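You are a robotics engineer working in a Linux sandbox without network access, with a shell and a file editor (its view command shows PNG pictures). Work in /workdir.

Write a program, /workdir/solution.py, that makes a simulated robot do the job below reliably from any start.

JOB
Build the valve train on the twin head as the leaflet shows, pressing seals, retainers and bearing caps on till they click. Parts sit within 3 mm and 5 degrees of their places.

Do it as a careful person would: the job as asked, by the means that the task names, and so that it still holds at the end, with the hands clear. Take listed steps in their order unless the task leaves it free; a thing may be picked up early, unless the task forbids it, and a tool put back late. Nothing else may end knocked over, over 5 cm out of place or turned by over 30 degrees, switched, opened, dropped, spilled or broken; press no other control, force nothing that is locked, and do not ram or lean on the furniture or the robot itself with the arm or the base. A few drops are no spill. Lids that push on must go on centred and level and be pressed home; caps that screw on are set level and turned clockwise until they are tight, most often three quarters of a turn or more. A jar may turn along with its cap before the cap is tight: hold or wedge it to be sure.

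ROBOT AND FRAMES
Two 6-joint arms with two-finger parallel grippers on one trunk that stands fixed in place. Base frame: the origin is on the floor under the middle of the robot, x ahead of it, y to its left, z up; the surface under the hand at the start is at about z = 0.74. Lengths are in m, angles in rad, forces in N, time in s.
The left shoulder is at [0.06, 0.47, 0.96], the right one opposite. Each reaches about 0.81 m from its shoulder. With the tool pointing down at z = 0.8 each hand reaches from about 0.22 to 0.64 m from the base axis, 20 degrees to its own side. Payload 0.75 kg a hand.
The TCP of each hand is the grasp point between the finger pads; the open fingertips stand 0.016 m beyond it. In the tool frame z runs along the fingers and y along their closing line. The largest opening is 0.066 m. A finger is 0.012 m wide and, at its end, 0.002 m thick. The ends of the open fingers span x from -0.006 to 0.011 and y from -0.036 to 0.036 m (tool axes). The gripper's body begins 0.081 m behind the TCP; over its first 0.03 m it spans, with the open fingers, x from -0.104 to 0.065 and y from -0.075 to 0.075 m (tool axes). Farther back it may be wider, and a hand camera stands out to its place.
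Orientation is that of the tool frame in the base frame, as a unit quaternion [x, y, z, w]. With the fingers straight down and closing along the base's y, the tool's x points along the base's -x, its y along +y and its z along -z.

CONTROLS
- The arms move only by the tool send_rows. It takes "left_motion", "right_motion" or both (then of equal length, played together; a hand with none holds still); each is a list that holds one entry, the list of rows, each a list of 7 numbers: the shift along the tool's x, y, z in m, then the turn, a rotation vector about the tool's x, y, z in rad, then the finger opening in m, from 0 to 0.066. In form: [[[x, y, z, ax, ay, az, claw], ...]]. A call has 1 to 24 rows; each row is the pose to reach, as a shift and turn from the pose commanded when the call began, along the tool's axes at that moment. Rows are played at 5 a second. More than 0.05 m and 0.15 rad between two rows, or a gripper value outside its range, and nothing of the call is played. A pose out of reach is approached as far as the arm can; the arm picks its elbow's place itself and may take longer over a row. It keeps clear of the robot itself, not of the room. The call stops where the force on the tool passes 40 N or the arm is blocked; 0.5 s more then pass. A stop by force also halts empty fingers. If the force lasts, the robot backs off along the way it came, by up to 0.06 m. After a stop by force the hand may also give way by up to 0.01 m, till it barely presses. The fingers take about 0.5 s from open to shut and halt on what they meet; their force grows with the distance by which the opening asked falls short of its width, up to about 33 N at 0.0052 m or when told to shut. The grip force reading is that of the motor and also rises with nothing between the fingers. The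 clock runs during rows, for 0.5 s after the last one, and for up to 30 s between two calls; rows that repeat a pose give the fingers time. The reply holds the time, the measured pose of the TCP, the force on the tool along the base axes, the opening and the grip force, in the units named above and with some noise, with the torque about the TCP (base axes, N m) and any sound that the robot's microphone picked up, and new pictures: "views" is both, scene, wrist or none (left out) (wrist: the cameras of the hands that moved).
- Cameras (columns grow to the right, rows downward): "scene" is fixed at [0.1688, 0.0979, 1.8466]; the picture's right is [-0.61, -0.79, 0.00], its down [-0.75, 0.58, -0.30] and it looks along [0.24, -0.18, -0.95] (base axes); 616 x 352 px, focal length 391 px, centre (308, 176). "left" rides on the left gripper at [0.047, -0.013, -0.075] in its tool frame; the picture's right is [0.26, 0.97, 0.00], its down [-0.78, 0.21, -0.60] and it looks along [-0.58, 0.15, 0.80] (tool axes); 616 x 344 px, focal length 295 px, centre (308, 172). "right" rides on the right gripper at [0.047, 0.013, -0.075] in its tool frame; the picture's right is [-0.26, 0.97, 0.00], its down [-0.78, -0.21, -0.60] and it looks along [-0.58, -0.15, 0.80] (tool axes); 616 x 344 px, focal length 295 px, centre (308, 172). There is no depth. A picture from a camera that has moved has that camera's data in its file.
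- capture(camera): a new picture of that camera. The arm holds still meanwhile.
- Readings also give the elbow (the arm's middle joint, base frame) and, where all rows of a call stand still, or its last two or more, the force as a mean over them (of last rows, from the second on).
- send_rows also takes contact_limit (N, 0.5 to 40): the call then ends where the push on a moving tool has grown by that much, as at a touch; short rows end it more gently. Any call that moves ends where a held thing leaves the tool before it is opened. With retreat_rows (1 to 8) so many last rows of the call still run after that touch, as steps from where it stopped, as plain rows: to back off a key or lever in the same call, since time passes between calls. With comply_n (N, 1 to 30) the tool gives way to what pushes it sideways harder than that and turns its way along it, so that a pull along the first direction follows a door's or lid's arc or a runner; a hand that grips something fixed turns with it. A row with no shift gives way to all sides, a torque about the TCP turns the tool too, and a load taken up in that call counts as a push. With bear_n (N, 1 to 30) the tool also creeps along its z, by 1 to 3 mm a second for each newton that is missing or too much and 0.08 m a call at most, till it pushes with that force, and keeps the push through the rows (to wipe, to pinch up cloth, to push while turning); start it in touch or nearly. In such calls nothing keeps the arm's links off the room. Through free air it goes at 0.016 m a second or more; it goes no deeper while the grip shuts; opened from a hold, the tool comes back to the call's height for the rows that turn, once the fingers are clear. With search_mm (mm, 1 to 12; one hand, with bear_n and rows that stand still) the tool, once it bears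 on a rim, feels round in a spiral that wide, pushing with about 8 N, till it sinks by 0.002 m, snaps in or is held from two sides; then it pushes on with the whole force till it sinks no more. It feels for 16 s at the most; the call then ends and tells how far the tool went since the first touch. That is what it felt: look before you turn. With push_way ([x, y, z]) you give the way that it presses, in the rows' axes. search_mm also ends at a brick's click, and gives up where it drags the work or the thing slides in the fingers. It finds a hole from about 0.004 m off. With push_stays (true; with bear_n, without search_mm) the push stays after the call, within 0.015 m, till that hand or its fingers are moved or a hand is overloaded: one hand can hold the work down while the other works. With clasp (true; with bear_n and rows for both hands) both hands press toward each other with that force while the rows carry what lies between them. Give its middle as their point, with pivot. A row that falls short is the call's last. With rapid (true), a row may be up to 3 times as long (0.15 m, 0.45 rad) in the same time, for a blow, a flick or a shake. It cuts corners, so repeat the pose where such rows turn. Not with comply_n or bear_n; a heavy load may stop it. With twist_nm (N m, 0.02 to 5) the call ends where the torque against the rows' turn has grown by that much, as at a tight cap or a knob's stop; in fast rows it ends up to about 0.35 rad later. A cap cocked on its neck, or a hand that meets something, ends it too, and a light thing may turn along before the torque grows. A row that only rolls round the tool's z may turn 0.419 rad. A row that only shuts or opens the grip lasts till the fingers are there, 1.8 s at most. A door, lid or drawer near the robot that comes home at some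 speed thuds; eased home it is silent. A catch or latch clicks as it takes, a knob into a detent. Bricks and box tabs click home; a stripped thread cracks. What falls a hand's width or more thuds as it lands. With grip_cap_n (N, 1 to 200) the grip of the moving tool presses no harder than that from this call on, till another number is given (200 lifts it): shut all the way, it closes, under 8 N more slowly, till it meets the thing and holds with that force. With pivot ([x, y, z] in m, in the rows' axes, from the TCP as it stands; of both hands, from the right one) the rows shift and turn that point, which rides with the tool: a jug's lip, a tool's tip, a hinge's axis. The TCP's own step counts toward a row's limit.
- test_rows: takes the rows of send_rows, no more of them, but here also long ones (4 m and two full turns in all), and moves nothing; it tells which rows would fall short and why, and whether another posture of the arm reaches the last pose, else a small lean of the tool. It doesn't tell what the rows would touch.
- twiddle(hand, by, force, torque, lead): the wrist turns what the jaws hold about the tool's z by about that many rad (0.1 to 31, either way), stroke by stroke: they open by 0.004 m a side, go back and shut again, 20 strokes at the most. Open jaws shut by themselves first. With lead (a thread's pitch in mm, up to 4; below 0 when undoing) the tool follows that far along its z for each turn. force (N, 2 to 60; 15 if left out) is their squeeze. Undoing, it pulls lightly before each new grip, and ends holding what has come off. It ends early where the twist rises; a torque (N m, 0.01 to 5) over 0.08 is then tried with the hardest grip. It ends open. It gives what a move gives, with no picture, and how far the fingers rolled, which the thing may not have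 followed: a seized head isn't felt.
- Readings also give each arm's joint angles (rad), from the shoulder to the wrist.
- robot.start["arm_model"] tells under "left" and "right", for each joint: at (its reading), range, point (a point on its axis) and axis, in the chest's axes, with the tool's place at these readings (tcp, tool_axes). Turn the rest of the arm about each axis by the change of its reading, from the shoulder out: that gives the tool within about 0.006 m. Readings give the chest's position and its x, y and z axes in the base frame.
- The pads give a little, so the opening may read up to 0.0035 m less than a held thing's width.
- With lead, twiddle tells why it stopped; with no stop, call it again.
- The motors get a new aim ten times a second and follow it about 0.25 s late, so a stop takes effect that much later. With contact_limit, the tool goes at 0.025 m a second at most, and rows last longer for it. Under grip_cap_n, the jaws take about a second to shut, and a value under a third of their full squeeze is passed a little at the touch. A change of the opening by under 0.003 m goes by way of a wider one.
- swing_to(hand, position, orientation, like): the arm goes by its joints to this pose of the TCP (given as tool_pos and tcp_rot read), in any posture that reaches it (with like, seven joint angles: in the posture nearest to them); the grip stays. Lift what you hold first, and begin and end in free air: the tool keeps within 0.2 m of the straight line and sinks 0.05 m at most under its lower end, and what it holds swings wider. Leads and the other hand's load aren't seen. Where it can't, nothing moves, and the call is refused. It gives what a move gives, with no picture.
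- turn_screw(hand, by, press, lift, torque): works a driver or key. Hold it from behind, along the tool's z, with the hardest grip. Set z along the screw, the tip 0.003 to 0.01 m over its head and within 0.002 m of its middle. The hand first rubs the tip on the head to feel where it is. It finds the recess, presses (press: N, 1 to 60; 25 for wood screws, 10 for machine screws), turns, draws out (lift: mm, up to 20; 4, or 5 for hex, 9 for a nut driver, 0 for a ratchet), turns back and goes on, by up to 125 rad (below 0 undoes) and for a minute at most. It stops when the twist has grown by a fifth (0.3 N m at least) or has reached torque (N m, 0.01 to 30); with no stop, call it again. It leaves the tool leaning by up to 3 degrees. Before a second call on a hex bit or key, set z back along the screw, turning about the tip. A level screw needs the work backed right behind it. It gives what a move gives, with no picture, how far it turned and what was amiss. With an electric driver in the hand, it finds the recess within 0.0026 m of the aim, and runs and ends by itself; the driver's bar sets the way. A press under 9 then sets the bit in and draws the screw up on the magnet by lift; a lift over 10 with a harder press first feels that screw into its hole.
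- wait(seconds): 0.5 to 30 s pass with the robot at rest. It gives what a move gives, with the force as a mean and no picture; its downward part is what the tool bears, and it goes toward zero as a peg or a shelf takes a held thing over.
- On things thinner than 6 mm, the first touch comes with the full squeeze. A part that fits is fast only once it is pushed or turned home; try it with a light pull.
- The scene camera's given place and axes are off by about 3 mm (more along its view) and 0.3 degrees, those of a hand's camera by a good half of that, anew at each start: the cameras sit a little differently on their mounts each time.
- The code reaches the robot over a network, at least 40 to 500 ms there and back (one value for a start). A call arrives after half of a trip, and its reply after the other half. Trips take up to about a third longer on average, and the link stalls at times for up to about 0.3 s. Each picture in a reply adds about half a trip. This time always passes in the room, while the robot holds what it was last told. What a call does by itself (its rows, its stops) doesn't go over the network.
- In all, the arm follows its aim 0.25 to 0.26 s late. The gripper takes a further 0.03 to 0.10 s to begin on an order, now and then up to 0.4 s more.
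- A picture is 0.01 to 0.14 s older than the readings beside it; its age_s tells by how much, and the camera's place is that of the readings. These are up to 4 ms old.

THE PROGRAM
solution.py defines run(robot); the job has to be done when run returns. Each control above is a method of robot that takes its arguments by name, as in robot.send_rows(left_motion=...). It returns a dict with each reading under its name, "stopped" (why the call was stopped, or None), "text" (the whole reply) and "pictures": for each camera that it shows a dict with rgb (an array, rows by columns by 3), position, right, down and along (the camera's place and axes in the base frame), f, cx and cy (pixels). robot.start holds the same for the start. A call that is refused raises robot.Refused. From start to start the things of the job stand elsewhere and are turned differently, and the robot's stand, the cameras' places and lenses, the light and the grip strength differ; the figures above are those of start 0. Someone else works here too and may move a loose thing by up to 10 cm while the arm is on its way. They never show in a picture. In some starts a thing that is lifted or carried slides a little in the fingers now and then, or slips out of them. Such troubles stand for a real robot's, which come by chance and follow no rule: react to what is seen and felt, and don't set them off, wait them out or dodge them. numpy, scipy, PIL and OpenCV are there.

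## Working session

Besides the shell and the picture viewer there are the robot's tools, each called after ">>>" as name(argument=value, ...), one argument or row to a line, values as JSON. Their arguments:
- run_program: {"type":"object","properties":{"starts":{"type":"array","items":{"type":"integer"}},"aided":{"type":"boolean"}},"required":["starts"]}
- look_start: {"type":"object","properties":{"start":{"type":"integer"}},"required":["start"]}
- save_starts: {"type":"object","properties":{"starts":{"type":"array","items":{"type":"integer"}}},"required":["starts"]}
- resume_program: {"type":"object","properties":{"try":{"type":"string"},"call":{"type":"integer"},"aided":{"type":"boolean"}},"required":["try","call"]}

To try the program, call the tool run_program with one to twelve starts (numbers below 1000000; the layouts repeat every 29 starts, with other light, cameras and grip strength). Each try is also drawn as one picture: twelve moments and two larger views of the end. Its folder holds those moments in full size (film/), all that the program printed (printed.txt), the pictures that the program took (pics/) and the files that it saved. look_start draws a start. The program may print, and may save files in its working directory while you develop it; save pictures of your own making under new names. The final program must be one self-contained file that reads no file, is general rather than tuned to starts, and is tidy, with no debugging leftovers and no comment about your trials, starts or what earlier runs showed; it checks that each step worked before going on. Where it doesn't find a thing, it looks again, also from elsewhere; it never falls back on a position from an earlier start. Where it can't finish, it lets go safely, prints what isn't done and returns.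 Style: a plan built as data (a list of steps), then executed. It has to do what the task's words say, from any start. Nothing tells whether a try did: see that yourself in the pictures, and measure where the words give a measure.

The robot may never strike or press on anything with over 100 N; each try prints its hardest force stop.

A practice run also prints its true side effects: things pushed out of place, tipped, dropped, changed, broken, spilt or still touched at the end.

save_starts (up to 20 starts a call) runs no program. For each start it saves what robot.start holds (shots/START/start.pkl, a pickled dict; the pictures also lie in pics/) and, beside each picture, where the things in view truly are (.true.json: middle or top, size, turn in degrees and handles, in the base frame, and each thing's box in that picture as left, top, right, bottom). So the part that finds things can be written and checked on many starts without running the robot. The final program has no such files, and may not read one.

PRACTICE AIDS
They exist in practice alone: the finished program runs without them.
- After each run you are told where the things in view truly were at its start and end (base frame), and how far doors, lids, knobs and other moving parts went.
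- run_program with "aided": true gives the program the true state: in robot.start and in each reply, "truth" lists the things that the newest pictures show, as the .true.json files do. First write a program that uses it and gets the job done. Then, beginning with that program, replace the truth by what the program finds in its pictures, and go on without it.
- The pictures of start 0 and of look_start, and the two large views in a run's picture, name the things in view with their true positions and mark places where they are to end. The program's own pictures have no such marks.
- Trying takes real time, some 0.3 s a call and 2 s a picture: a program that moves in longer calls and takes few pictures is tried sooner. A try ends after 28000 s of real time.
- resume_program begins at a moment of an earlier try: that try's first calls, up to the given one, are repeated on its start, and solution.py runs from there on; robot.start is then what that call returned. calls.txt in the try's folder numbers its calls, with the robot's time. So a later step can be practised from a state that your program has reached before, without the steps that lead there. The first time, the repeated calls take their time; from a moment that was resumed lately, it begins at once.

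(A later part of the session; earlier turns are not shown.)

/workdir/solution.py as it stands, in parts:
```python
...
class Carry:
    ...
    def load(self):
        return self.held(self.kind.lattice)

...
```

>>> run_program(
  starts=[146,151,152,153,154,155,156,157,158,159,160,161],
  aided=false,
)

```text
start 146: the program ran to its end; ended at 955 s after 546 calls; force stops 0; side effects: none; picture: runs/029_start146/film.png
truly, at the start (base frame, m): blue valve spring middle [0.555, 0.429, 0.758], turned -88.0 degrees; bucket tappet middle [0.536, 0.214, 0.757], turned -177.0 degrees; blue valve spring middle [0.274, 0.064, 0.758], turned 29.0 degrees; bucket tappet middle [0.586, 0.139, 0.752], turned 108.0 degrees; blue valve spring middle [0.357, 0.166, 0.764], turned 171.0 degrees; bucket tappet middle [0.279, 0.429, 0.752], turned 12.0 degrees; blue valve spring middle [0.358, 0.351, 0.764], turned 94.0 degrees; bucket tappet middle [0.429, 0.286, 0.758], turned -65.0 degrees; cam housing middle [0.273, -0.358, 0.764], turned -96.0 degrees; camshaft middle [0.392, -0.387, 0.77], turned -74.0 degrees; spring retainer middle [0.653, 0.263, 0.745], turned 46.0 degrees; stem seal middle [0.33, 0.089, 0.746], turned -114.0 degrees; spring retainer middle [0.281, -0.002, 0.745], turned -85.0 degrees; spring retainer middle [0.495, 0.319, 0.751], turned -160.0 degrees; spring retainer middle [0.579, 0.249, 0.745], turned 158.0 degrees; bearing cap middle [0.543, -0.185, 0.749], turned -175.0 degrees
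truly, at the end (base frame, m): blue valve spring middle [0.425, -0.029, 0.82], turned -149.0 degrees; bucket tappet middle [0.425, -0.071, 0.838], turned 135.0 degrees; bucket tappet middle [0.425, -0.029, 0.838], turned 93.0 degrees; bucket tappet middle [0.425, -0.113, 0.838], turned -47.0 degrees; bucket tappet middle [0.425, 0.013, 0.838], turned -128.0 degrees; cam housing middle [0.425, -0.05, 0.846], turned 90.0 degrees; camshaft middle [0.425, -0.056, 0.863], turned -90.0 degrees; stem seal middle [0.425, -0.029, 0.812], turned 92.0 degrees; bearing cap middle [0.425, -0.148, 0.872], turned -90.0 degrees; bearing cap middle [0.425, 0.048, 0.872], turned 90.0 degrees; camshaft rest middle [0.387, -0.383, 0.755], turned -74.0 degrees; kitting board middle [0.395, 0.25, 0.743], turned -90.0 degrees
Done: press the four stem seals on, green side up, till they click
Done: set the four valve springs over the stems
Done: press the four spring retainers on till they click
Done: set the cam housing on its dowels
Done: put the four tappets in, closed side up
Done: lay the camshaft in, its sprocket at the label's end
Done: press the two bearing caps on till they click

start 151: the program ran to its end; ended at 958 s after 411 calls; force stops 0; side effects: none; picture: runs/029_start151/film.png
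truly, at the start (base frame, m): blue valve spring middle [0.237, 0.231, 0.752], turned -95.0 degrees; bucket tappet middle [0.422, 0.436, 0.755], turned -14.0 degrees; blue valve spring middle [0.35, 0.21, 0.764], turned -84.0 degrees; bucket tappet middle [0.537, 0.087, 0.752], turned -173.0 degrees; blue valve spring middle [0.622, -0.063, 0.758], turned 75.0 degrees; bucket tappet middle [0.617, 0.098, 0.752], turned 9.0 degrees; blue valve spring middle [0.329, 0.515, 0.758], turned 70.0 degrees; bucket tappet middle [0.583, 0.246, 0.752], turned -30.0 degrees; cam housing middle [0.293, -0.338, 0.764], turned 113.0 degrees; camshaft middle [0.531, -0.087, 0.756], turned 87.0 degrees; stem seal middle [0.243, 0.312, 0.746], turned 5.0 degrees; spring retainer middle [0.561, 0.419, 0.745], turned 34.0 degrees; stem seal middle [0.507, 0.304, 0.752], turned -145.0 degrees; spring retainer middle [0.419, 0.242, 0.751], turned 126.0 degrees; stem seal middle [0.552, 0.133, 0.746], turned -179.0 degrees; spring retainer middle [0.652, 0.472, 0.745], turned -18.0 degrees
truly, at the end (base frame, m): blue valve spring middle [0.425, -0.063, 0.82], turned -1.0 degrees; bucket tappet middle [0.422, 0.436, 0.755], turned -14.0 degrees; blue valve spring middle [0.425, 0.021, 0.82], turned -85.0 degrees; bucket tappet middle [0.537, 0.087, 0.752], turned -173.0 degrees; blue valve spring middle [0.425, -0.021, 0.82], turned 116.0 degrees; bucket tappet middle [0.617, 0.098, 0.752], turned 9.0 degrees; blue valve spring middle [0.425, 0.063, 0.82], turned 7.0 degrees; bucket tappet middle [0.583, 0.246, 0.752], turned -30.0 degrees; cam housing middle [0.293, -0.338, 0.764], turned 113.0 degrees; camshaft middle [0.531, -0.087, 0.756], turned 87.0 degrees; spring retainer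 middle [0.425, 0.021, 0.841], turned -12.0 degrees; stem seal middle [0.425, 0.063, 0.812], turned -179.0 degrees; spring retainer middle [0.419, 0.242, 0.751], turned 126.0 degrees; spring retainer middle [0.425, 0.063, 0.841], turned -63.0 degrees; spring retainer middle [0.425, -0.063, 0.841], turned 68.0 degrees; bearing cap middle [0.543, -0.386, 0.749], turned -70.0 degrees
Done: press the four stem seals on, green side up, till they click
valve spring: it has shifted too far in the fingers
Done: set the four valve springs over the stems
spring retainer: it is not where it was seen
spring retainer: it is not where it was seen
spring retainer: it is not where it was seen
spring retainer: it is not where it was seen
spring retainer: it is not where it was seen
Giving up: 1 of 4 seats for a spring retainer are still empty
Not done: press the four spring retainers on till they click
Not done: set the cam housing on its dowels
Not done: put the four tappets in, closed side up
Not done: lay the camshaft in, its sprocket at the label's end
Not done: press the two bearing caps on till they click

start 152: the program ran to its end; ended at 1110 s after 558 calls; force stops 0; side effects: none; picture: runs/029_start152/film.png
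truly, at the start (base frame, m): blue valve spring middle [0.505, 0.269, 0.764], turned 124.0 degrees; bucket tappet middle [0.341, 0.388, 0.755], turned 155.0 degrees; blue valve spring middle [0.418, 0.327, 0.764], turned 76.0 degrees; bucket tappet middle [0.648, 0.282, 0.752], turned -14.0 degrees; blue valve spring middle [0.305, -0.085, 0.758], turned -49.0 degrees; bucket tappet middle [0.252, 0.141, 0.756], turned 103.0 degrees; blue valve spring middle [0.218, -0.136, 0.758], turned -1.0 degrees; bucket tappet middle [0.464, 0.334, 0.758], turned 12.0 degrees; cam housing middle [0.319, -0.404, 0.764], turned -87.0 degrees; camshaft middle [0.455, -0.359, 0.77], turned -102.0 degrees; spring retainer middle [0.584, 0.141, 0.745], turned -70.0 degrees; stem seal middle [0.439, 0.414, 0.746], turned -160.0 degrees; spring retainer middle [0.555, 0.085, 0.745], turned -98.0 degrees; spring retainer middle [0.566, 0.273, 0.745], turned -25.0 degrees; stem seal middle [0.368, 0.468, 0.746], turned -164.0 degrees; spring retainer middle [0.581, -0.096, 0.745], turned 135.0 degrees
truly, at the end (base frame, m): bucket tappet middle [0.425, -0.113, 0.838], turned -25.0 degrees; blue valve spring middle [0.425, -0.029, 0.82], turned -30.0 degrees; blue valve spring middle [0.425, -0.113, 0.82], turned -62.0 degrees; bucket tappet middle [0.425, -0.071, 0.838], turned -138.0 degrees; cam housing middle [0.425, -0.05, 0.846], turned 90.0 degrees; camshaft middle [0.425, -0.055, 0.863], turned -90.0 degrees; stem seal middle [0.425, -0.113, 0.812], turned 9.0 degrees; stem seal middle [0.425, -0.029, 0.812], turned 120.0 degrees; bearing cap middle [0.425, -0.148, 0.872], turned 91.0 degrees; bearing cap middle [0.425, 0.048, 0.872], turned -90.0 degrees; camshaft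 rest middle [0.452, -0.354, 0.755], turned -102.0 degrees; kitting board middle [0.395, 0.25, 0.743], turned -90.0 degrees
Done: press the four stem seals on, green side up, till they click
Done: set the four valve springs over the stems
Done: press the four spring retainers on till they click
Done: set the cam housing on its dowels
Done: put the four tappets in, closed side up
Done: lay the camshaft in, its sprocket at the label's end
Done: press the two bearing caps on till they click

start 153: the program ran to its end; ended at 1231 s after 556 calls; force stops 0; side effects: none; picture: runs/029_start153/film.png
truly, at the start (base frame, m): blue valve spring middle [0.584, 0.162, 0.758], turned -67.0 degrees; bucket tappet middle [0.494, 0.274, 0.758], turned -145.0 degrees; blue valve spring middle [0.501, 0.067, 0.758], turned 7.0 degrees; bucket tappet middle [0.338, 0.264, 0.758], turned 46.0 degrees; blue valve spring middle [0.466, 0.53, 0.758], turned 10.0 degrees; bucket tappet middle [0.245, 0.308, 0.752], turned 93.0 degrees; blue valve spring middle [0.323, 0.007, 0.758], turned 168.0 degrees; bucket tappet middle [0.529, 0.513, 0.752], turned 161.0 degrees; cam housing middle [0.265, -0.373, 0.764], turned -88.0 degrees; camshaft middle [0.403, -0.278, 0.77], turned -99.0 degrees; stem seal middle [0.268, 0.471, 0.746], turned 81.0 degrees; spring retainer middle [0.245, 0.087, 0.745], turned 73.0 degrees; stem seal middle [0.407, 0.354, 0.752], turned -1.0 degrees; spring retainer middle [0.591, 0.283, 0.745], turned 24.0 degrees; stem seal middle [0.4, 0.495, 0.746], turned 25.0 degrees; spring retainer middle [0.243, -0.012, 0.745], turned -90.0 degrees
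truly, at the end (base frame, m): bucket tappet middle [0.425, 0.021, 0.838], turned -175.0 degrees; bucket tappet middle [0.425, -0.021, 0.838], turned 168.0 degrees; bucket tappet middle [0.425, -0.063, 0.838], turned 160.0 degrees; cam housing middle [0.425, 0.0, 0.846], turned 90.0 degrees; camshaft middle [0.425, -0.005, 0.863], turned -90.0 degrees; bearing cap middle [0.425, -0.098, 0.872], turned -90.0 degrees; bearing cap middle [0.425, 0.098, 0.872], turned 90.0 degrees; kitting board middle [0.395, 0.3, 0.743], turned -90.0 degrees; camshaft rest middle [0.399, -0.273, 0.755], turned -99.0 degrees
Done: press the four stem seals on, green side up, till they click
Done: set the four valve springs over the stems
spring retainer: it has slipped out of the fingers
spring retainer: it is not where it was seen
Done: press the four spring retainers on till they click
Done: set the cam housing on its dowels
Done: put the four tappets in, closed side up
Done: lay the camshaft in, its sprocket at the label's end
Done: press the two bearing caps on till they click

start 154: the program ran to its end; ended at 1062 s after 623 calls; force stops 0; side effects: none; picture: runs/029_start154/film.png
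truly, at the start (base frame, m): blue valve spring middle [0.474, 0.389, 0.758], turned -33.0 degrees; bucket tappet middle [0.426, 0.21, 0.758], turned -168.0 degrees; blue valve spring middle [0.284, 0.32, 0.752], turned 82.0 degrees; bucket tappet middle [0.615, -0.057, 0.752], turned -89.0 degrees; blue valve spring middle [0.534, 0.235, 0.764], turned 102.0 degrees; bucket tappet middle [0.373, 0.296, 0.758], turned 164.0 degrees; blue valve spring middle [0.374, -0.166, 0.758], turned -61.0 degrees; bucket tappet middle [0.493, 0.116, 0.758], turned -11.0 degrees; cam housing middle [0.341, -0.348, 0.764], turned 104.0 degrees; camshaft middle [0.488, -0.383, 0.77], turned -106.0 degrees; stem seal middle [0.422, 0.166, 0.752], turned -88.0 degrees; spring retainer middle [0.634, 0.137, 0.745], turned 37.0 degrees; stem seal middle [0.496, 0.279, 0.752], turned -71.0 degrees; spring retainer middle [0.348, -0.006, 0.745], turned -31.0 degrees; stem seal middle [0.351, 0.041, 0.746], turned -118.0 degrees; spring retainer middle [0.584, -0.112, 0.745], turned 30.0 degrees
truly, at the end (base frame, m): blue valve spring middle [0.475, -0.121, 0.82], turned -64.0 degrees; blue valve spring middle [0.476, -0.163, 0.82], turned 29.0 degrees; blue valve spring middle [0.475, -0.037, 0.82], turned 104.0 degrees; bucket tappet middle [0.476, -0.163, 0.838], turned 117.0 degrees; cam housing middle [0.475, -0.1, 0.846], turned -90.0 degrees; camshaft middle [0.475, -0.105, 0.863], turned -90.0 degrees; stem seal middle [0.475, -0.037, 0.812], turned -70.0 degrees; bearing cap middle [0.475, -0.198, 0.872], turned 90.0 degrees; bearing cap middle [0.475, -0.002, 0.872], turned 91.0 degrees; camshaft rest middle [0.487, -0.379, 0.755], turned -107.0 degrees; kitting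 board middle [0.445, 0.2, 0.743], turned -90.0 degrees
Done: press the four stem seals on, green side up, till they click
Done: set the four valve springs over the stems
Done: press the four spring retainers on till they click
Done: set the cam housing on its dowels
tappet: it is not where it was seen
Done: put the four tappets in, closed side up
Done: lay the camshaft in, its sprocket at the label's end
Done: press the two bearing caps on till they click

start 155: the program ran to its end; ended at 1412 s after 650 calls; force stops 0; side effects: none; picture: runs/029_start155/film.png
truly, at the start (base frame, m): blue valve spring middle [0.461, 0.228, 0.764], turned -179.0 degrees; bucket tappet middle [0.638, 0.135, 0.752], turned 106.0 degrees; blue valve spring middle [0.3, 0.037, 0.758], turned 66.0 degrees; bucket tappet middle [0.493, 0.066, 0.756], turned -16.0 degrees; blue valve spring middle [0.629, 0.3, 0.758], turned 34.0 degrees; bucket tappet middle [0.314, 0.401, 0.752], turned 21.0 degrees; blue valve spring middle [0.37, -0.054, 0.758], turned -67.0 degrees; bucket tappet middle [0.573, -0.049, 0.752], turned -61.0 degrees; cam housing middle [0.333, -0.315, 0.764], turned -73.0 degrees; camshaft middle [0.448, -0.382, 0.77], turned -93.0 degrees; stem seal middle [0.274, 0.087, 0.746], turned 144.0 degrees; spring retainer middle [0.712, 0.382, 0.745], turned -89.0 degrees; stem seal middle [0.376, 0.2, 0.752], turned 31.0 degrees; spring retainer middle [0.579, 0.098, 0.751], turned -91.0 degrees; stem seal middle [0.635, 0.03, 0.746], turned -46.0 degrees; spring retainer middle [0.499, 0.404, 0.745], turned 111.0 degrees
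truly, at the end (base frame, m): bucket tappet middle [0.475, -0.164, 0.838], turned -67.0 degrees; bucket tappet middle [0.475, -0.121, 0.838], turned -180.0 degrees; cam housing middle [0.475, -0.1, 0.846], turned -90.0 degrees; camshaft middle [0.475, -0.105, 0.863], turned -90.0 degrees; bearing cap middle [0.475, -0.002, 0.872], turned 91.0 degrees; bearing cap middle [0.475, -0.198, 0.872], turned -89.0 degrees; camshaft rest middle [0.445, -0.378, 0.755], turned -93.0 degrees; kitting board middle [0.445, 0.2, 0.743], turned -90.0 degrees
Done: press the four stem seals on, green side up, till they click
Done: set the four valve springs over the stems
Done: press the four spring retainers on till they click
Done: set the cam housing on its dowels
tappet: it is not where it was seen
Done: put the four tappets in, closed side up
Done: lay the camshaft in, its sprocket at the label's end
Done: press the two bearing caps on till they click

start 156: the program ran to its end; ended at 1083 s after 616 calls; force stops 0; side effects: none; picture: runs/029_start156/film.png
truly, at the start (base frame, m): blue valve spring middle [0.535, 0.164, 0.764], turned 33.0 degrees; bucket tappet middle [0.474, 0.381, 0.756], turned -136.0 degrees; blue valve spring middle [0.399, 0.427, 0.758], turned 22.0 degrees; bucket tappet middle [0.392, 0.187, 0.758], turned -8.0 degrees; blue valve spring middle [0.626, 0.241, 0.758], turned -148.0 degrees; bucket tappet middle [0.592, 0.05, 0.752], turned -68.0 degrees; blue valve spring middle [0.375, -0.041, 0.758], turned 119.0 degrees; bucket tappet middle [0.643, 0.324, 0.752], turned -105.0 degrees; cam housing middle [0.339, -0.311, 0.764], turned -70.0 degrees; camshaft middle [0.566, -0.428, 0.756], turned 73.0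 degrees; stem seal middle [0.534, 0.357, 0.752], turned 61.0 degrees; spring retainer middle [0.622, 0.12, 0.745], turned -160.0 degrees; stem seal middle [0.333, 0.389, 0.747], turned -7.0 degrees; spring retainer middle [0.333, 0.076, 0.745], turned -168.0 degrees; stem seal middle [0.577, 0.092, 0.746], turned 17.0 degrees; spring retainer middle [0.344, 0.293, 0.751], turned 44.0 degrees
truly, at the end (base frame, m): bucket tappet middle [0.475, -0.113, 0.838], turned 91.0 degrees; bucket tappet middle [0.475, -0.029, 0.838], turned 68.0 degrees; bucket tappet middle [0.475, -0.071, 0.838], turned -113.0 degrees; cam housing middle [0.475, -0.05, 0.846], turned 90.0 degrees; camshaft middle [0.475, -0.055, 0.863], turned -90.0 degrees; bearing cap middle [0.475, -0.148, 0.872], turned 90.0 degrees; bearing cap middle [0.475, 0.048, 0.872], turned 90.0 degrees; camshaft rest middle [0.445, -0.35, 0.755], turned -90.0 degrees; kitting board middle [0.445, 0.25, 0.743], turned -90.0 degrees
Done: press the four stem seals on, green side up, till they click
Done: set the four valve springs over the stems
spring retainer: it has gone from under the fingers
Done: press the four spring retainers on till they click
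Done: set the cam housing on its dowels
Done: put the four tappets in, closed side up
Done: lay the camshaft in, its sprocket at the label's end
Done: press the two bearing caps on till they click

start 157: the program ran to its end; ended at 1156 s after 665 calls; force stops 0; side effects: none; picture: runs/029_start157/film.png
truly, at the start (base frame, m): blue valve spring middle [0.399, 0.129, 0.764], turned 98.0 degrees; bucket tappet middle [0.633, 0.049, 0.752], turned -167.0 degrees; blue valve spring middle [0.699, 0.139, 0.758], turned 0.0 degrees; bucket tappet middle [0.606, 0.272, 0.752], turned -36.0 degrees; blue valve spring middle [0.578, -0.126, 0.758], turned -93.0 degrees; bucket tappet middle [0.465, 0.327, 0.752], turned -127.0 degrees; blue valve spring middle [0.582, -0.175, 0.758], turned -44.0 degrees; bucket tappet middle [0.553, 0.017, 0.752], turned -82.0 degrees; cam housing middle [0.358, -0.312, 0.764], turned -86.0 degrees; camshaft middle [0.442, -0.43, 0.77], turned -90.0 degrees; stem seal middle [0.326, -0.126, 0.746], turned 164.0 degrees; spring retainer middle [0.292, 0.183, 0.751], turned 49.0 degrees; stem seal middle [0.291, 0.338, 0.746], turned -143.0 degrees; spring retainer middle [0.295, 0.249, 0.751], turned -47.0 degrees; spring retainer middle [0.434, 0.218, 0.751], turned -46.0 degrees; stem seal middle [0.358, 0.002, 0.746], turned 175.0 degrees
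truly, at the end (base frame, m): blue valve spring middle [0.475, -0.087, 0.82], turned 97.0 degrees; blue valve spring middle [0.475, -0.171, 0.82], turned -88.0 degrees; bucket tappet middle [0.475, -0.129, 0.838], turned -94.0 degrees; blue valve spring middle [0.475, -0.213, 0.82], turned -43.0 degrees; bucket tappet middle [0.475, -0.213, 0.838], turned -96.0 degrees; cam housing middle [0.475, -0.15, 0.846], turned -90.0 degrees; camshaft middle [0.475, -0.156, 0.863], turned -90.0 degrees; stem seal middle [0.475, -0.087, 0.812], turned -110.0 degrees; spring retainer middle [0.475, -0.213, 0.841], turned -102.0 degrees; bearing cap middle [0.475, -0.248, 0.872], turned -90.0 degrees; bearing cap middle [0.475, -0.052, 0.872], turned -89.0 degrees; camshaft rest middle [0.439, -0.425, 0.755], turned -90.0 degrees; kitting board middle [0.421, 0.176, 0.743], turned -89.0 degrees
Done: press the four stem seals on, green side up, till they click
Done: set the four valve springs over the stems
Done: press the four spring retainers on till they click
Done: set the cam housing on its dowels
Done: put the four tappets in, closed side up
Done: lay the camshaft in, its sprocket at the label's end
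Done: press the two bearing caps on till they click

start 158: the program ran to its end; ended at 1248 s after 671 calls; force stops 1, the hardest at 40 N; side effects: none; picture: runs/029_start158/film.png
truly, at the start (base frame, m): blue valve spring middle [0.339, 0.373, 0.764], turned 85.0 degrees; bucket tappet middle [0.477, 0.402, 0.758], turned 12.0 degrees; blue valve spring middle [0.462, 0.149, 0.758], turned 0.0 degrees; bucket tappet middle [0.623, 0.128, 0.752], turned -166.0 degrees; blue valve spring middle [0.355, -0.083, 0.758], turned -33.0 degrees; bucket tappet middle [0.324, 0.47, 0.752], turned 10.0 degrees; blue valve spring middle [0.434, 0.336, 0.764], turned -42.0 degrees; bucket tappet middle [0.557, 0.271, 0.758], turned 75.0 degrees; cam housing middle [0.328, -0.265, 0.764], turned 79.0 degrees; camshaft middle [0.475, -0.281, 0.77], turned -116.0 degrees; stem seal middle [0.608, 0.323, 0.746], turned 28.0 degrees; spring retainer middle [0.523, 0.19, 0.751], turned 11.0 degrees; stem seal middle [0.627, 0.2, 0.746], turned 28.0 degrees; spring retainer middle [0.596, 0.459, 0.745], turned -26.0 degrees; stem seal middle [0.562, -0.047, 0.746], turned -113.0 degrees; spring retainer middle [0.321, 0.009, 0.745], turned -45.0 degrees
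truly, at the end (base frame, m): bucket tappet middle [0.475, -0.063, 0.838], turned 41.0 degrees; bucket tappet middle [0.475, -0.021, 0.838], turned 179.0 degrees; bucket tappet middle [0.475, 0.021, 0.838], turned 60.0 degrees; cam housing middle [0.475, 0.0, 0.846], turned -90.0 degrees; camshaft middle [0.475, -0.004, 0.863], turned -90.0 degrees; bearing cap middle [0.475, -0.098, 0.872], turned -90.0 degrees; bearing cap middle [0.475, 0.098, 0.872], turned -90.0 degrees; kitting board middle [0.445, 0.3, 0.743], turned -90.0 degrees; camshaft rest middle [0.468, -0.28, 0.755], turned -117.0 degrees
stem seal: the arm was stopped on its way
stem seal: it has gone from under the fingers
Done: press the four stem seals on, green side up, till they click
Done: set the four valve springs over the stems
Done: press the four spring retainers on till they click
Done: set the cam housing on its dowels
Done: put the four tappets in, closed side up
camshaft: it has slipped out of the fingers
camshaft: it has slipped out of the fingers
Done: lay the camshaft in, its sprocket at the label's end
Done: press the two bearing caps on till they click

start 159: the program ran to its end; ended at 1055 s after 551 calls; force stops 0; side effects: none; picture: runs/029_start159/film.png
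truly, at the start (base frame, m): blue valve spring middle [0.41, 0.344, 0.764], turned 139.0 degrees; bucket tappet middle [0.587, 0.173, 0.752], turned -131.0 degrees; blue valve spring middle [0.233, 0.384, 0.758], turned -18.0 degrees; bucket tappet middle [0.298, 0.534, 0.752], turned 41.0 degrees; blue valve spring middle [0.294, 0.114, 0.758], turned 164.0 degrees; bucket tappet middle [0.323, 0.318, 0.758], turned -175.0 degrees; blue valve spring middle [0.462, 0.305, 0.764], turned 92.0 degrees; bucket tappet middle [0.597, 0.258, 0.752], turned -88.0 degrees; cam housing middle [0.295, -0.309, 0.764], turned -102.0 degrees; camshaft middle [0.575, -0.268, 0.756], turned -3.0 degrees; spring retainer middle [0.624, 0.356, 0.745], turned -60.0 degrees; stem seal middle [0.473, 0.455, 0.746], turned 122.0 degrees; spring retainer middle [0.243, 0.18, 0.745], turned 156.0 degrees; stem seal middle [0.536, 0.315, 0.752], turned -35.0 degrees; spring retainer middle [0.286, -0.077, 0.745], turned 16.0 degrees; spring retainer middle [0.276, -0.014, 0.745], turned 147.0 degrees
truly, at the end (base frame, m): bucket tappet middle [0.425, -0.063, 0.838], turned -147.0 degrees; bucket tappet middle [0.425, -0.021, 0.838], turned -122.0 degrees; cam housing middle [0.425, 0.0, 0.846], turned 90.0 degrees; camshaft middle [0.425, -0.005, 0.863], turned -90.0 degrees; bearing cap middle [0.425, 0.098, 0.872], turned 89.0 degrees; bearing cap middle [0.425, -0.098, 0.872], turned -90.0 degrees; camshaft rest middle [0.395, -0.3, 0.755], turned -90.0 degrees; kitting board middle [0.41, 0.298, 0.743], turned -91.0 degrees
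stem seal: it has gone from under the fingers
Done: press the four stem seals on, green side up, till they click
Done: set the four valve springs over the stems
Done: press the four spring retainers on till they click
Done: set the cam housing on its dowels
Done: put the four tappets in, closed side up
Done: lay the camshaft in, its sprocket at the label's end
Done: press the two bearing caps on till they click

start 160: the program ran to its end; ended at 1022 s after 525 calls; force stops 0; side effects: none; picture: runs/029_start160/film.png
truly, at the start (base frame, m): blue valve spring middle [0.365, 0.116, 0.758], turned -102.0 degrees; bucket tappet middle [0.585, 0.43, 0.755], turned -44.0 degrees; blue valve spring middle [0.593, 0.118, 0.758], turned 152.0 degrees; bucket tappet middle [0.285, 0.141, 0.752], turned 131.0 degrees; blue valve spring middle [0.316, 0.384, 0.764], turned 91.0 degrees; bucket tappet middle [0.496, 0.492, 0.752], turned -86.0 degrees; blue valve spring middle [0.588, -0.091, 0.758], turned -144.0 degrees; bucket tappet middle [0.357, -0.039, 0.752], turned -105.0 degrees; cam housing middle [0.358, -0.351, 0.764], turned -96.0 degrees; camshaft middle [0.516, -0.291, 0.756], turned -94.0 degrees; stem seal middle [0.567, 0.29, 0.752], turned 49.0 degrees; spring retainer middle [0.53, 0.219, 0.751], turned 20.0 degrees; spring retainer middle [0.32, 0.296, 0.751], turned -108.0 degrees; stem seal middle [0.527, 0.259, 0.752], turned 175.0 degrees; spring retainer middle [0.505, 0.167, 0.748], turned -107.0 degrees; stem seal middle [0.371, 0.035, 0.746], turned -107.0 degrees
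truly, at the end (base frame, m): bucket tappet middle [0.475, -0.021, 0.838], turned 101.0 degrees; bucket tappet middle [0.475, 0.021, 0.838], turned -176.0 degrees; bucket tappet middle [0.475, -0.063, 0.838], turned -90.0 degrees; cam housing middle [0.475, 0.0, 0.846], turned -90.0 degrees; camshaft middle [0.475, -0.004, 0.863], turned -90.0 degrees; bearing cap middle [0.475, -0.098, 0.872], turned 90.0 degrees; bearing cap middle [0.475, 0.098, 0.872], turned 89.0 degrees; kitting board middle [0.445, 0.3, 0.743], turned -90.0 degrees; camshaft rest middle [0.445, -0.3, 0.755], turned -90.0 degrees
Done: press the four stem seals on, green side up, till they click
Done: set the four valve springs over the stems
spring retainer: it has gone from under the fingers
Done: press the four spring retainers on till they click
Done: set the cam housing on its dowels
Done: put the four tappets in, closed side up
Done: lay the camshaft in, its sprocket at the label's end
Done: press the two bearing caps on till they click

start 161: the program ran to its end; ended at 1560 s after 682 calls; force stops 0; side effects: none; picture: runs/029_start161/film.png
truly, at the start (base frame, m): blue valve spring middle [0.32, 0.385, 0.764], turned -177.0 degrees; bucket tappet middle [0.469, 0.585, 0.752], turned 97.0 degrees; blue valve spring middle [0.422, 0.35, 0.764], turned 69.0 degrees; bucket tappet middle [0.208, 0.381, 0.752], turned -160.0 degrees; blue valve spring middle [0.311, 0.23, 0.758], turned -85.0 degrees; bucket tappet middle [0.645, 0.286, 0.752], turned 57.0 degrees; blue valve spring middle [0.517, 0.333, 0.764], turned 130.0 degrees; bucket tappet middle [0.497, 0.401, 0.758], turned 18.0 degrees; cam housing middle [0.272, -0.326, 0.764], turned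 91.0 degrees; camshaft middle [0.388, -0.204, 0.77], turned -87.0 degrees; spring retainer middle [0.26, 0.17, 0.745], turned 29.0 degrees; stem seal middle [0.37, 0.604, 0.746], turned -92.0 degrees; spring retainer middle [0.668, 0.418, 0.745], turned -54.0 degrees; spring retainer middle [0.41, 0.58, 0.745], turned -23.0 degrees; bearing cap middle [0.261, -0.035, 0.749], turned -180.0 degrees; bearing cap middle [0.542, -0.067, 0.749], turned 54.0 degrees
truly, at the end (base frame, m): bucket tappet middle [0.425, 0.121, 0.838], turned 36.0 degrees; bucket tappet middle [0.217, 0.411, 0.755], turned -171.0 degrees; bucket tappet middle [0.425, 0.037, 0.838], turned 2.0 degrees; cam housing middle [0.425, 0.1, 0.846], turned -90.0 degrees; camshaft middle [0.425, 0.095, 0.863], turned -90.0 degrees; spring retainer middle [0.425, 0.079, 0.841], turned -98.0 degrees; bearing cap middle [0.425, 0.198, 0.872], turned -90.0 degrees; bearing cap middle [0.425, 0.002, 0.872], turned 91.0 degrees; kitting board middle [0.395, 0.4, 0.743], turned -90.0 degrees; camshaft rest middle [0.386, -0.2, 0.755], turned -87.0 degrees
Done: press the four stem seals on, green side up, till they click
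Done: set the four valve springs over the stems
Done: press the four spring retainers on till they click
Done: set the cam housing on its dowels
tappet: the fingers met something on their way down
tappet: it has slipped out of the fingers
tappet: the fingers did not close on it
tappet: it is not where it was seen
Done: put the four tappets in, closed side up
Done: lay the camshaft in, its sprocket at the label's end
Done: press the two bearing caps on till they click
```

```bash
cd /workdir; export OMP_NUM_THREADS=1; cmp solution.py old/final_029.py && echo same; cat > dev/ls.py <<'E'
import sys,glob,json
o=[]
for f in sorted(glob.glob('/workdir/runs/%s/pics/*_[lr]*.json'%sys.argv[1].replace('_','_start'))):
    n=int(f.split('/')[-1][:3])
    if int(sys.argv[2])<=n<=int(sys.argv[3]):
        j=json.load(open(f)); o.append(f.split('/')[-1][:5].replace('_','')+'(%.2f,%.2f,%.2f)'%tuple(j['position']))
print(' '.join(o))
E
python dev/ls.py 029_151 255 500; echo; python dev/ls.py 029_161 480 680; echo; python dev/ls.py 029_158 17 130; sed -n 110,207p src/i_place.py
```

```text
same
260l(0.27,0.07,0.92) 267r(0.24,0.03,0.90) 269r(0.24,0.04,0.86) 277r(0.37,-0.10,0.96) 278r(0.37,-0.11,0.96) 289r(0.37,-0.11,0.92) 298r(0.29,-0.14,0.98) 300l(0.48,0.41,0.89) 301l(0.50,0.41,0.84) 309l(0.37,0.06,0.95) 310l(0.38,0.06,0.94) 324r(0.24,-0.19,0.89) 325r(0.24,-0.18,0.84) 332r(0.37,-0.08,0.96) 333r(0.37,-0.08,0.94) 348l(0.36,0.26,0.90) 349l(0.36,0.25,0.99) 350l(0.47,0.22,0.99) 353l(0.42,0.30,0.98) 354l(0.57,0.46,0.89) 355l(0.59,0.46,0.84) 361l(0.37,0.10,0.95) 362l(0.37,0.10,0.94) 384l(0.46,0.32,1.04) 384r(0.46,-0.30,1.03) 385l(0.46,0.40,1.03) 385r(0.47,-0.39,1.02) 386l(0.41,0.60,1.04) 386r(0.43,-0.59,1.04) 387l(0.54,0.49,1.09) 387r(0.55,-0.47,1.09) 388l(0.21,0.60,1.03) 388r(0.23,-0.60,1.04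) 389l(0.22,0.47,1.09) 389r(0.23,-0.47,1.09) 391l(0.22,0.30,1.09) 391r(0.22,-0.29,1.08) 392l(0.34,0.32,1.05) 392r(0.34,-0.31,1.04) 393l(0.45,0.28,1.05) 393r(0.45,-0.27,1.05) 394l(0.43,0.28,1.06) 394r(0.43,-0.26,1.06) 395l(0.48,0.28,1.06) 395r(0.49,-0.26,1.06) 397l(0.41,0.15,0.88) 399l(0.36,0.25,0.99) 400l(0.47,0.22,0.99) 402l(0.42,0.30,0.99) 404l(0.48,0.33,1.04) 404r(0.48,-0.31,1.03) 405l(0.46,0.41,1.03) 405r(0.47,-0.39,1.02) 406l(0.45,0.60,1.03) 406r(0.46,-0.58,1.04) 407l(0.57,0.49,1.09) 407r(0.58,-0.47,1.09) 409l(0.25,0.60,1.03) 409r(0.26,-0.59,1.04) 410l(0.23,0.47,1.09) 410r(0.25,-0.47,1.09) 411l(0.25,0.30,1.09) 411r(0.26,-0.28,1.08) 412l(0.39,0.33,1.05) 412r(0.40,-0.32,1.05) 413l(0.51,0.28,1.05) 413r(0.51,-0.26,1.05) 414l(0.47,0.26,1.06) 414r(0.47,-0.24,1.06) 415l(0.53,0.26,1.06) 415r(0.53,-0.24,1.06) 417l(0.41,0.34,0.88) 419l(0.36,0.25,0.99) 420l(0.47,0.22,0.99) 422l(0.42,0.30,0.98) 424l(0.45,0.34,1.06) 424r(0.45,-0.32,1.04) 425l(0.46,0.41,1.05) 425r(0.47,-0.40,1.04) 426l(0.40,0.63,1.05) 426r(0.41,-0.62,1.06) 427l(0.53,0.51,1.10) 427r(0.54,-0.49,1.11) 428l(0.20,0.62,1.05) 428r(0.21,-0.63,1.06) 429l(0.20,0.50,1.11) 429r(0.21,-0.50,1.10) 430l(0.20,0.32,1.10) 430r(0.20,-0.32,1.10) 432l(0.32,0.33,1.06) 432r(0.32,-0.33,1.06) 433l(0.42,0.30,1.06) 433r(0.43,-0.28,1.06) 434l(0.40,0.30,1.08) 434r(0.41,-0.29,1.07) 435l(0.47,0.31,1.08) 435r(0.47,-0.29,1.07) 437r(0.51,-0.15,0.89) 438r(0.54,-0.12,0.99) 440r(0.41,-0.14,0.95) 441r(0.57,-0.05,0.98) 443l(0.49,0.30,1.04) 443r(0.49,-0.28,1.03) 444l(0.48,0.38,1.04) 444r(0.48,-0.37,1.03) 445l(0.44,0.57,1.04) 445r(0.45,-0.55,1.04) 446l(0.57,0.46,1.09) 446r(0.57,-0.43,1.09) 447l(0.24,0.56,1.04) 447r(0.25,-0.56,1.04) 448l(0.24,0.44,1.09) 448r(0.25,-0.44,1.09) 449l(0.24,0.27,1.09) 449r(0.24,-0.26,1.09) 450l(0.38,0.30,1.06) 450r(0.38,-0.28,1.05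) 451l(0.49,0.25,1.05) 451r(0.49,-0.23,1.05) 452l(0.46,0.24,1.06) 452r(0.46,-0.22,1.07) 453l(0.51,0.24,1.06) 453r(0.51,-0.22,1.07) 456r(0.52,-0.13,0.86) 457r(0.45,-0.13,0.95) 458r(0.58,-0.04,0.98) 461l(0.50,0.15,0.90)

487l(0.30,0.24,1.00) 488l(0.29,0.39,0.90) 490l(0.27,0.39,0.85) 500l(0.15,0.38,0.98) 501l(0.29,0.45,0.88) 502l(0.27,0.43,0.83) 510l(0.15,0.38,0.99) 511l(0.26,0.35,0.99) 513l(0.15,0.39,0.99) 515l(0.46,0.31,1.04) 515r(0.46,-0.32,1.04) 516l(0.47,0.39,1.03) 516r(0.47,-0.40,1.03) 517l(0.42,0.60,1.04) 517r(0.41,-0.60,1.04) 518l(0.55,0.48,1.09) 518r(0.54,-0.48,1.09) 519l(0.22,0.60,1.04) 519r(0.21,-0.60,1.03) 520l(0.22,0.47,1.09) 520r(0.22,-0.47,1.09) 521l(0.21,0.29,1.09) 521r(0.21,-0.30,1.08) 522l(0.34,0.31,1.05) 522r(0.34,-0.32,1.05) 523l(0.45,0.27,1.05) 523r(0.45,-0.28,1.05) 524l(0.43,0.27,1.06) 524r(0.42,-0.27,1.06) 525l(0.49,0.27,1.06) 525r(0.48,-0.28,1.06) 527l(0.29,0.12,0.99) 530r(0.45,-0.11,1.00) 532l(0.50,0.16,0.99) 533l(0.38,0.22,1.09) 536l(0.46,0.13,1.09) 538l(0.37,0.20,1.09) 540r(0.33,-0.12,0.99) 541r(0.44,-0.14,0.99) 543r(0.39,-0.07,0.99) 546l(0.42,0.09,1.07) 548r(0.26,-0.06,0.99) 550l(0.44,0.09,1.07) 551l(0.43,0.12,1.08) 553l(0.44,0.01,1.08) 554l(0.31,0.12,1.06) 555l(0.40,0.14,1.09) 558l(0.44,0.03,1.09) 560l(0.43,0.14,1.09) 561l(0.40,0.18,1.10) 563l(0.44,0.07,1.10) 564l(0.38,0.17,1.10) 565l(0.38,0.17,1.02) 566l(0.38,0.16,0.97) 574l(0.40,0.18,1.09) 576l(0.44,0.07,1.10) 577l(0.38,0.17,1.10) 578l(0.38,0.20,1.09) 580l(0.46,0.12,1.09) 581l(0.40,0.11,1.09) 582l(0.40,0.14,1.09) 585r(0.40,-0.15,0.89) 586r(0.39,-0.11,0.99) 588r(0.45,-0.02,0.99) 589r(0.29,-0.07,0.96) 591l(0.47,0.32,1.04) 591r(0.48,-0.32,1.04) 592l(0.47,0.40,1.03) 592r(0.47,-0.40,1.03) 593l(0.45,0.59,1.04) 593r(0.45,-0.60,1.04) 594l(0.57,0.48,1.09) 594r(0.57,-0.49,1.08) 595l(0.25,0.59,1.04) 595r(0.25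,-0.59,1.04) 596l(0.24,0.47,1.09) 596r(0.23,-0.47,1.09) 597l(0.25,0.29,1.08) 597r(0.25,-0.29,1.09) 598l(0.39,0.32,1.05) 598r(0.39,-0.33,1.05) 599l(0.51,0.27,1.05) 599r(0.50,-0.28,1.05) 600l(0.47,0.25,1.06) 600r(0.47,-0.26,1.06) 601l(0.53,0.25,1.06) 601r(0.53,-0.25,1.06) 604l(0.39,0.18,1.09) 606l(0.46,0.09,1.09) 608l(0.41,0.19,1.09) 609l(0.41,0.15,1.09) 611l(0.45,0.04,1.09) 614l(0.43,0.16,1.09) 615l(0.40,0.14,1.09) 617l(0.44,0.03,1.09) 619l(0.43,0.14,1.09) 620l(0.37,0.11,1.01) 621l(0.38,0.11,0.95) 628l(0.40,0.08,0.97) 629l(0.40,0.08,0.97) 641l(0.29,0.12,1.00) 644r(0.35,-0.19,1.11) 645r(0.37,-0.22,0.97) 646r(0.37,-0.23,0.89) 652r(0.33,0.13,0.91) 659l(0.27,0.11,1.10) 661l(0.35,0.12,1.10) 662l(0.30,0.17,0.95) 663l(0.30,0.16,0.87) 670l(0.47,0.05,0.97) 671l(0.46,0.05,0.94)

017l(0.51,0.23,1.06) 017r(0.51,-0.23,1.06) 021r(0.49,-0.08,0.89) 023r(0.51,-0.07,0.84) 032r(0.49,-0.08,0.92) 035r(0.48,-0.08,0.87) 045r(0.57,-0.19,0.82) 046r(0.61,-0.13,0.88) 048r(0.60,-0.11,0.84) 055r(0.34,-0.04,0.89) 064l(0.54,0.32,0.89) 065l(0.55,0.32,0.84) 072l(0.43,0.08,0.95) 073l(0.43,0.08,0.94) 091l(0.55,0.23,0.88) 092l(0.56,0.22,0.83) 098l(0.42,0.05,0.94) 099l(0.42,0.05,0.94) 120r(0.36,-0.06,0.89) 121r(0.36,-0.04,0.84) 125r(0.37,-0.05,0.98) 127r(0.30,0.00,0.89) 128r(0.31,0.02,0.84)
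            if self.surveys == len(VARIANTS):
                raise Mishap("the head is not to be seen")
            for view in self.survey():
                views.append(view)
                fit = find_head(view)
                sightings += [Sighting(view, fit)] if fit.share > 0.5 and fit.count > 150 else []
        head = calibrate(self.arms, sightings)
        for view in views:
            view.pose = view.arm.pose_at(view.q) @ view.arm.mount
        world.head = labelled(head, views)
        note("head", len(sightings), world.head.p / MM, world.head.yaw / DEG)
        world.keep_out += find_leaflet(views, world)
        world.fixtures += [(BOARD.shape, level(*b.pose.p[:2], TABLE, b.pose.yaw)) for b in find(BOARD, views, world, 1)]
        world.table = find_table(views, world)
        note("table", world.table / MM)
        self.take_stock(views)
        cradled = [part for part in world.loose(CAMSHAFT) if part.pose.p[2] > TABLE + 23 * MM]
        for rest in cradled or find(REST, views, world, 1, world.table + np.outer((1, -1), (0.02, 0.02))):
            world.fixtures.append((REST.shape, level(*rest.pose.p[:2], TABLE, rest.pose.yaw)))

    def take_stock(self, views):
        """Finds anew all parts that are not yet seated."""
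        world = self.world
        world.parts = []
        for kind in SOUGHT:
            count = len(world.free_seats(kind))
            world.parts += find(kind, views, world, count + 3 * (kind in world.dropped and not kind.large)) if count else []
            note("stock", kind.name, *[brief(part) for part in world.loose(kind)])

    def look_around(self, spot, sight=CLOSE):
        """Views of a spot, one after the other, from sides that differ as much as they can."""
        bodies, options = self.world.obstacles(), []
        for arm, (rank, tilt) in itertools.product(self.arms, enumerate(sight.tilts)):
            tools = [Pose(spot - r @ arm.mount(sight.place), r) for r in (leaning(heading, tilt * DEG) for heading in HEADINGS)]
            tools = [over_table(tool, OPEN, HEADROOM) for tool in tools]
            costs = reach_costs(arm, tools, OPEN, bodies, 0) + crowding(finger_room(tools, OPEN, bodies), 15 * MM, 30 * MM)
            costs += [5 * hidden(spot[None], tool(arm.mount.p), bodies, -8 * MM)[0] for tool in tools]
            costs += 0.6 * rank + 1.5 * norm(arm.pose.p - spot)
            options += [(cost, arm, tool) for cost, tool in zip(costs, tools) if cost < NO_WAY]
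        used = []
        for _ in range(min(len(options), 3)):
            options.sort(key=lambda option: option[0] + sum(3 * math.cos(option[2].yaw - yaw) for yaw in used))
            _, arm, tool = options.pop(0)
            used.append(tool.yaw)
            self.park(but=arm)
            self.travel(arm, tool, look=True)
            yield arm.look()

    def spot(self, part, views, reach):
        """The part as the views show it, where it was or within reach of there. A lying tappet's ends look alike."""
        seen = identify(part.kind, views, self.world, [(part.pose, 0.7 + 5 * part.askew, 1)], part)
        area = part.middle[:2] + np.outer((-1, 1), (1, 1)) * (reach + part.kind.size.max() / 2)
        for rival in find(part.kind, views, self.world, 1, area, part):
            if self.world.belief(rival) > self.world.belief(seen) + 0.05 * part.kind.large:
                seen = rival
        if part.kind is TAPPET and abs(part.pose.r[2, 2]) < 0.3 and seen.pose.r[:, 2] @ part.pose.r[:, 2] < -0.7:
            seen.pose = seen.pose @ TAPPET.end_for_end
        note("spot", brief(part), "->", brief(seen))
        mark(views[-1], part.kind, seen.pose)
        return seen

    def check_seated(self, part, seat):
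        """Books a part as seated if it shows so from one side or another. Returns whether it does."""
        spot = (self.world.head @ seat)(part.kind.shape.bounds[1] * EZ)
        seated = any(shows_seated(view, self.world, part.kind, seat) for view in self.look_around(spot, SLANTING))
        if seated:
            self.world.book_seated(part, seat)
        return seated

    def check_lodged(self, kind):
        """Books those parts without a catch that have come to lie rightly in a seat."""
        for part in self.world.loose(kind):
            seat = self.world.seat_under(part)
            if seat and not kind.click:
                self.check_seated(part, seat)

    def seek(self, part, *poses):
        """Looks from several sides for a part, round each pose that it may have. Forgets it if it doesn't show."""
        world = self.world
        for pose in poses or [part.pose]:
            part.pose, views = pose, []
            for view, least in zip(self.look_around(part.middle, WIDE if part.kind.large else CLOSE), (0.6, 0.5, SURE)):
                views.append(view)
                seen = self.spot(part, views, 0.13)
                if world.belief(seen) > least * world.leniency(seen) and (len(views) > 1 or not world.on_head(seen)):
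                    part.pose, part.score = seen.pose, seen.score
                    return
        world.phantoms += [] if poses else [(part.kind, part.middle)]
        world.parts.remove(part)

    def look_closer(self, kind):
        for part in self.world.loose(kind):
            self.seek(part)

    def look_everywhere(self, kind):
        """Takes stock anew, mistrusting what has been taken for this kind so far."""
        self.world.phantoms += [(kind, part.middle) for part in self.world.loose(kind)]
        self.take_stock(self.survey())
```

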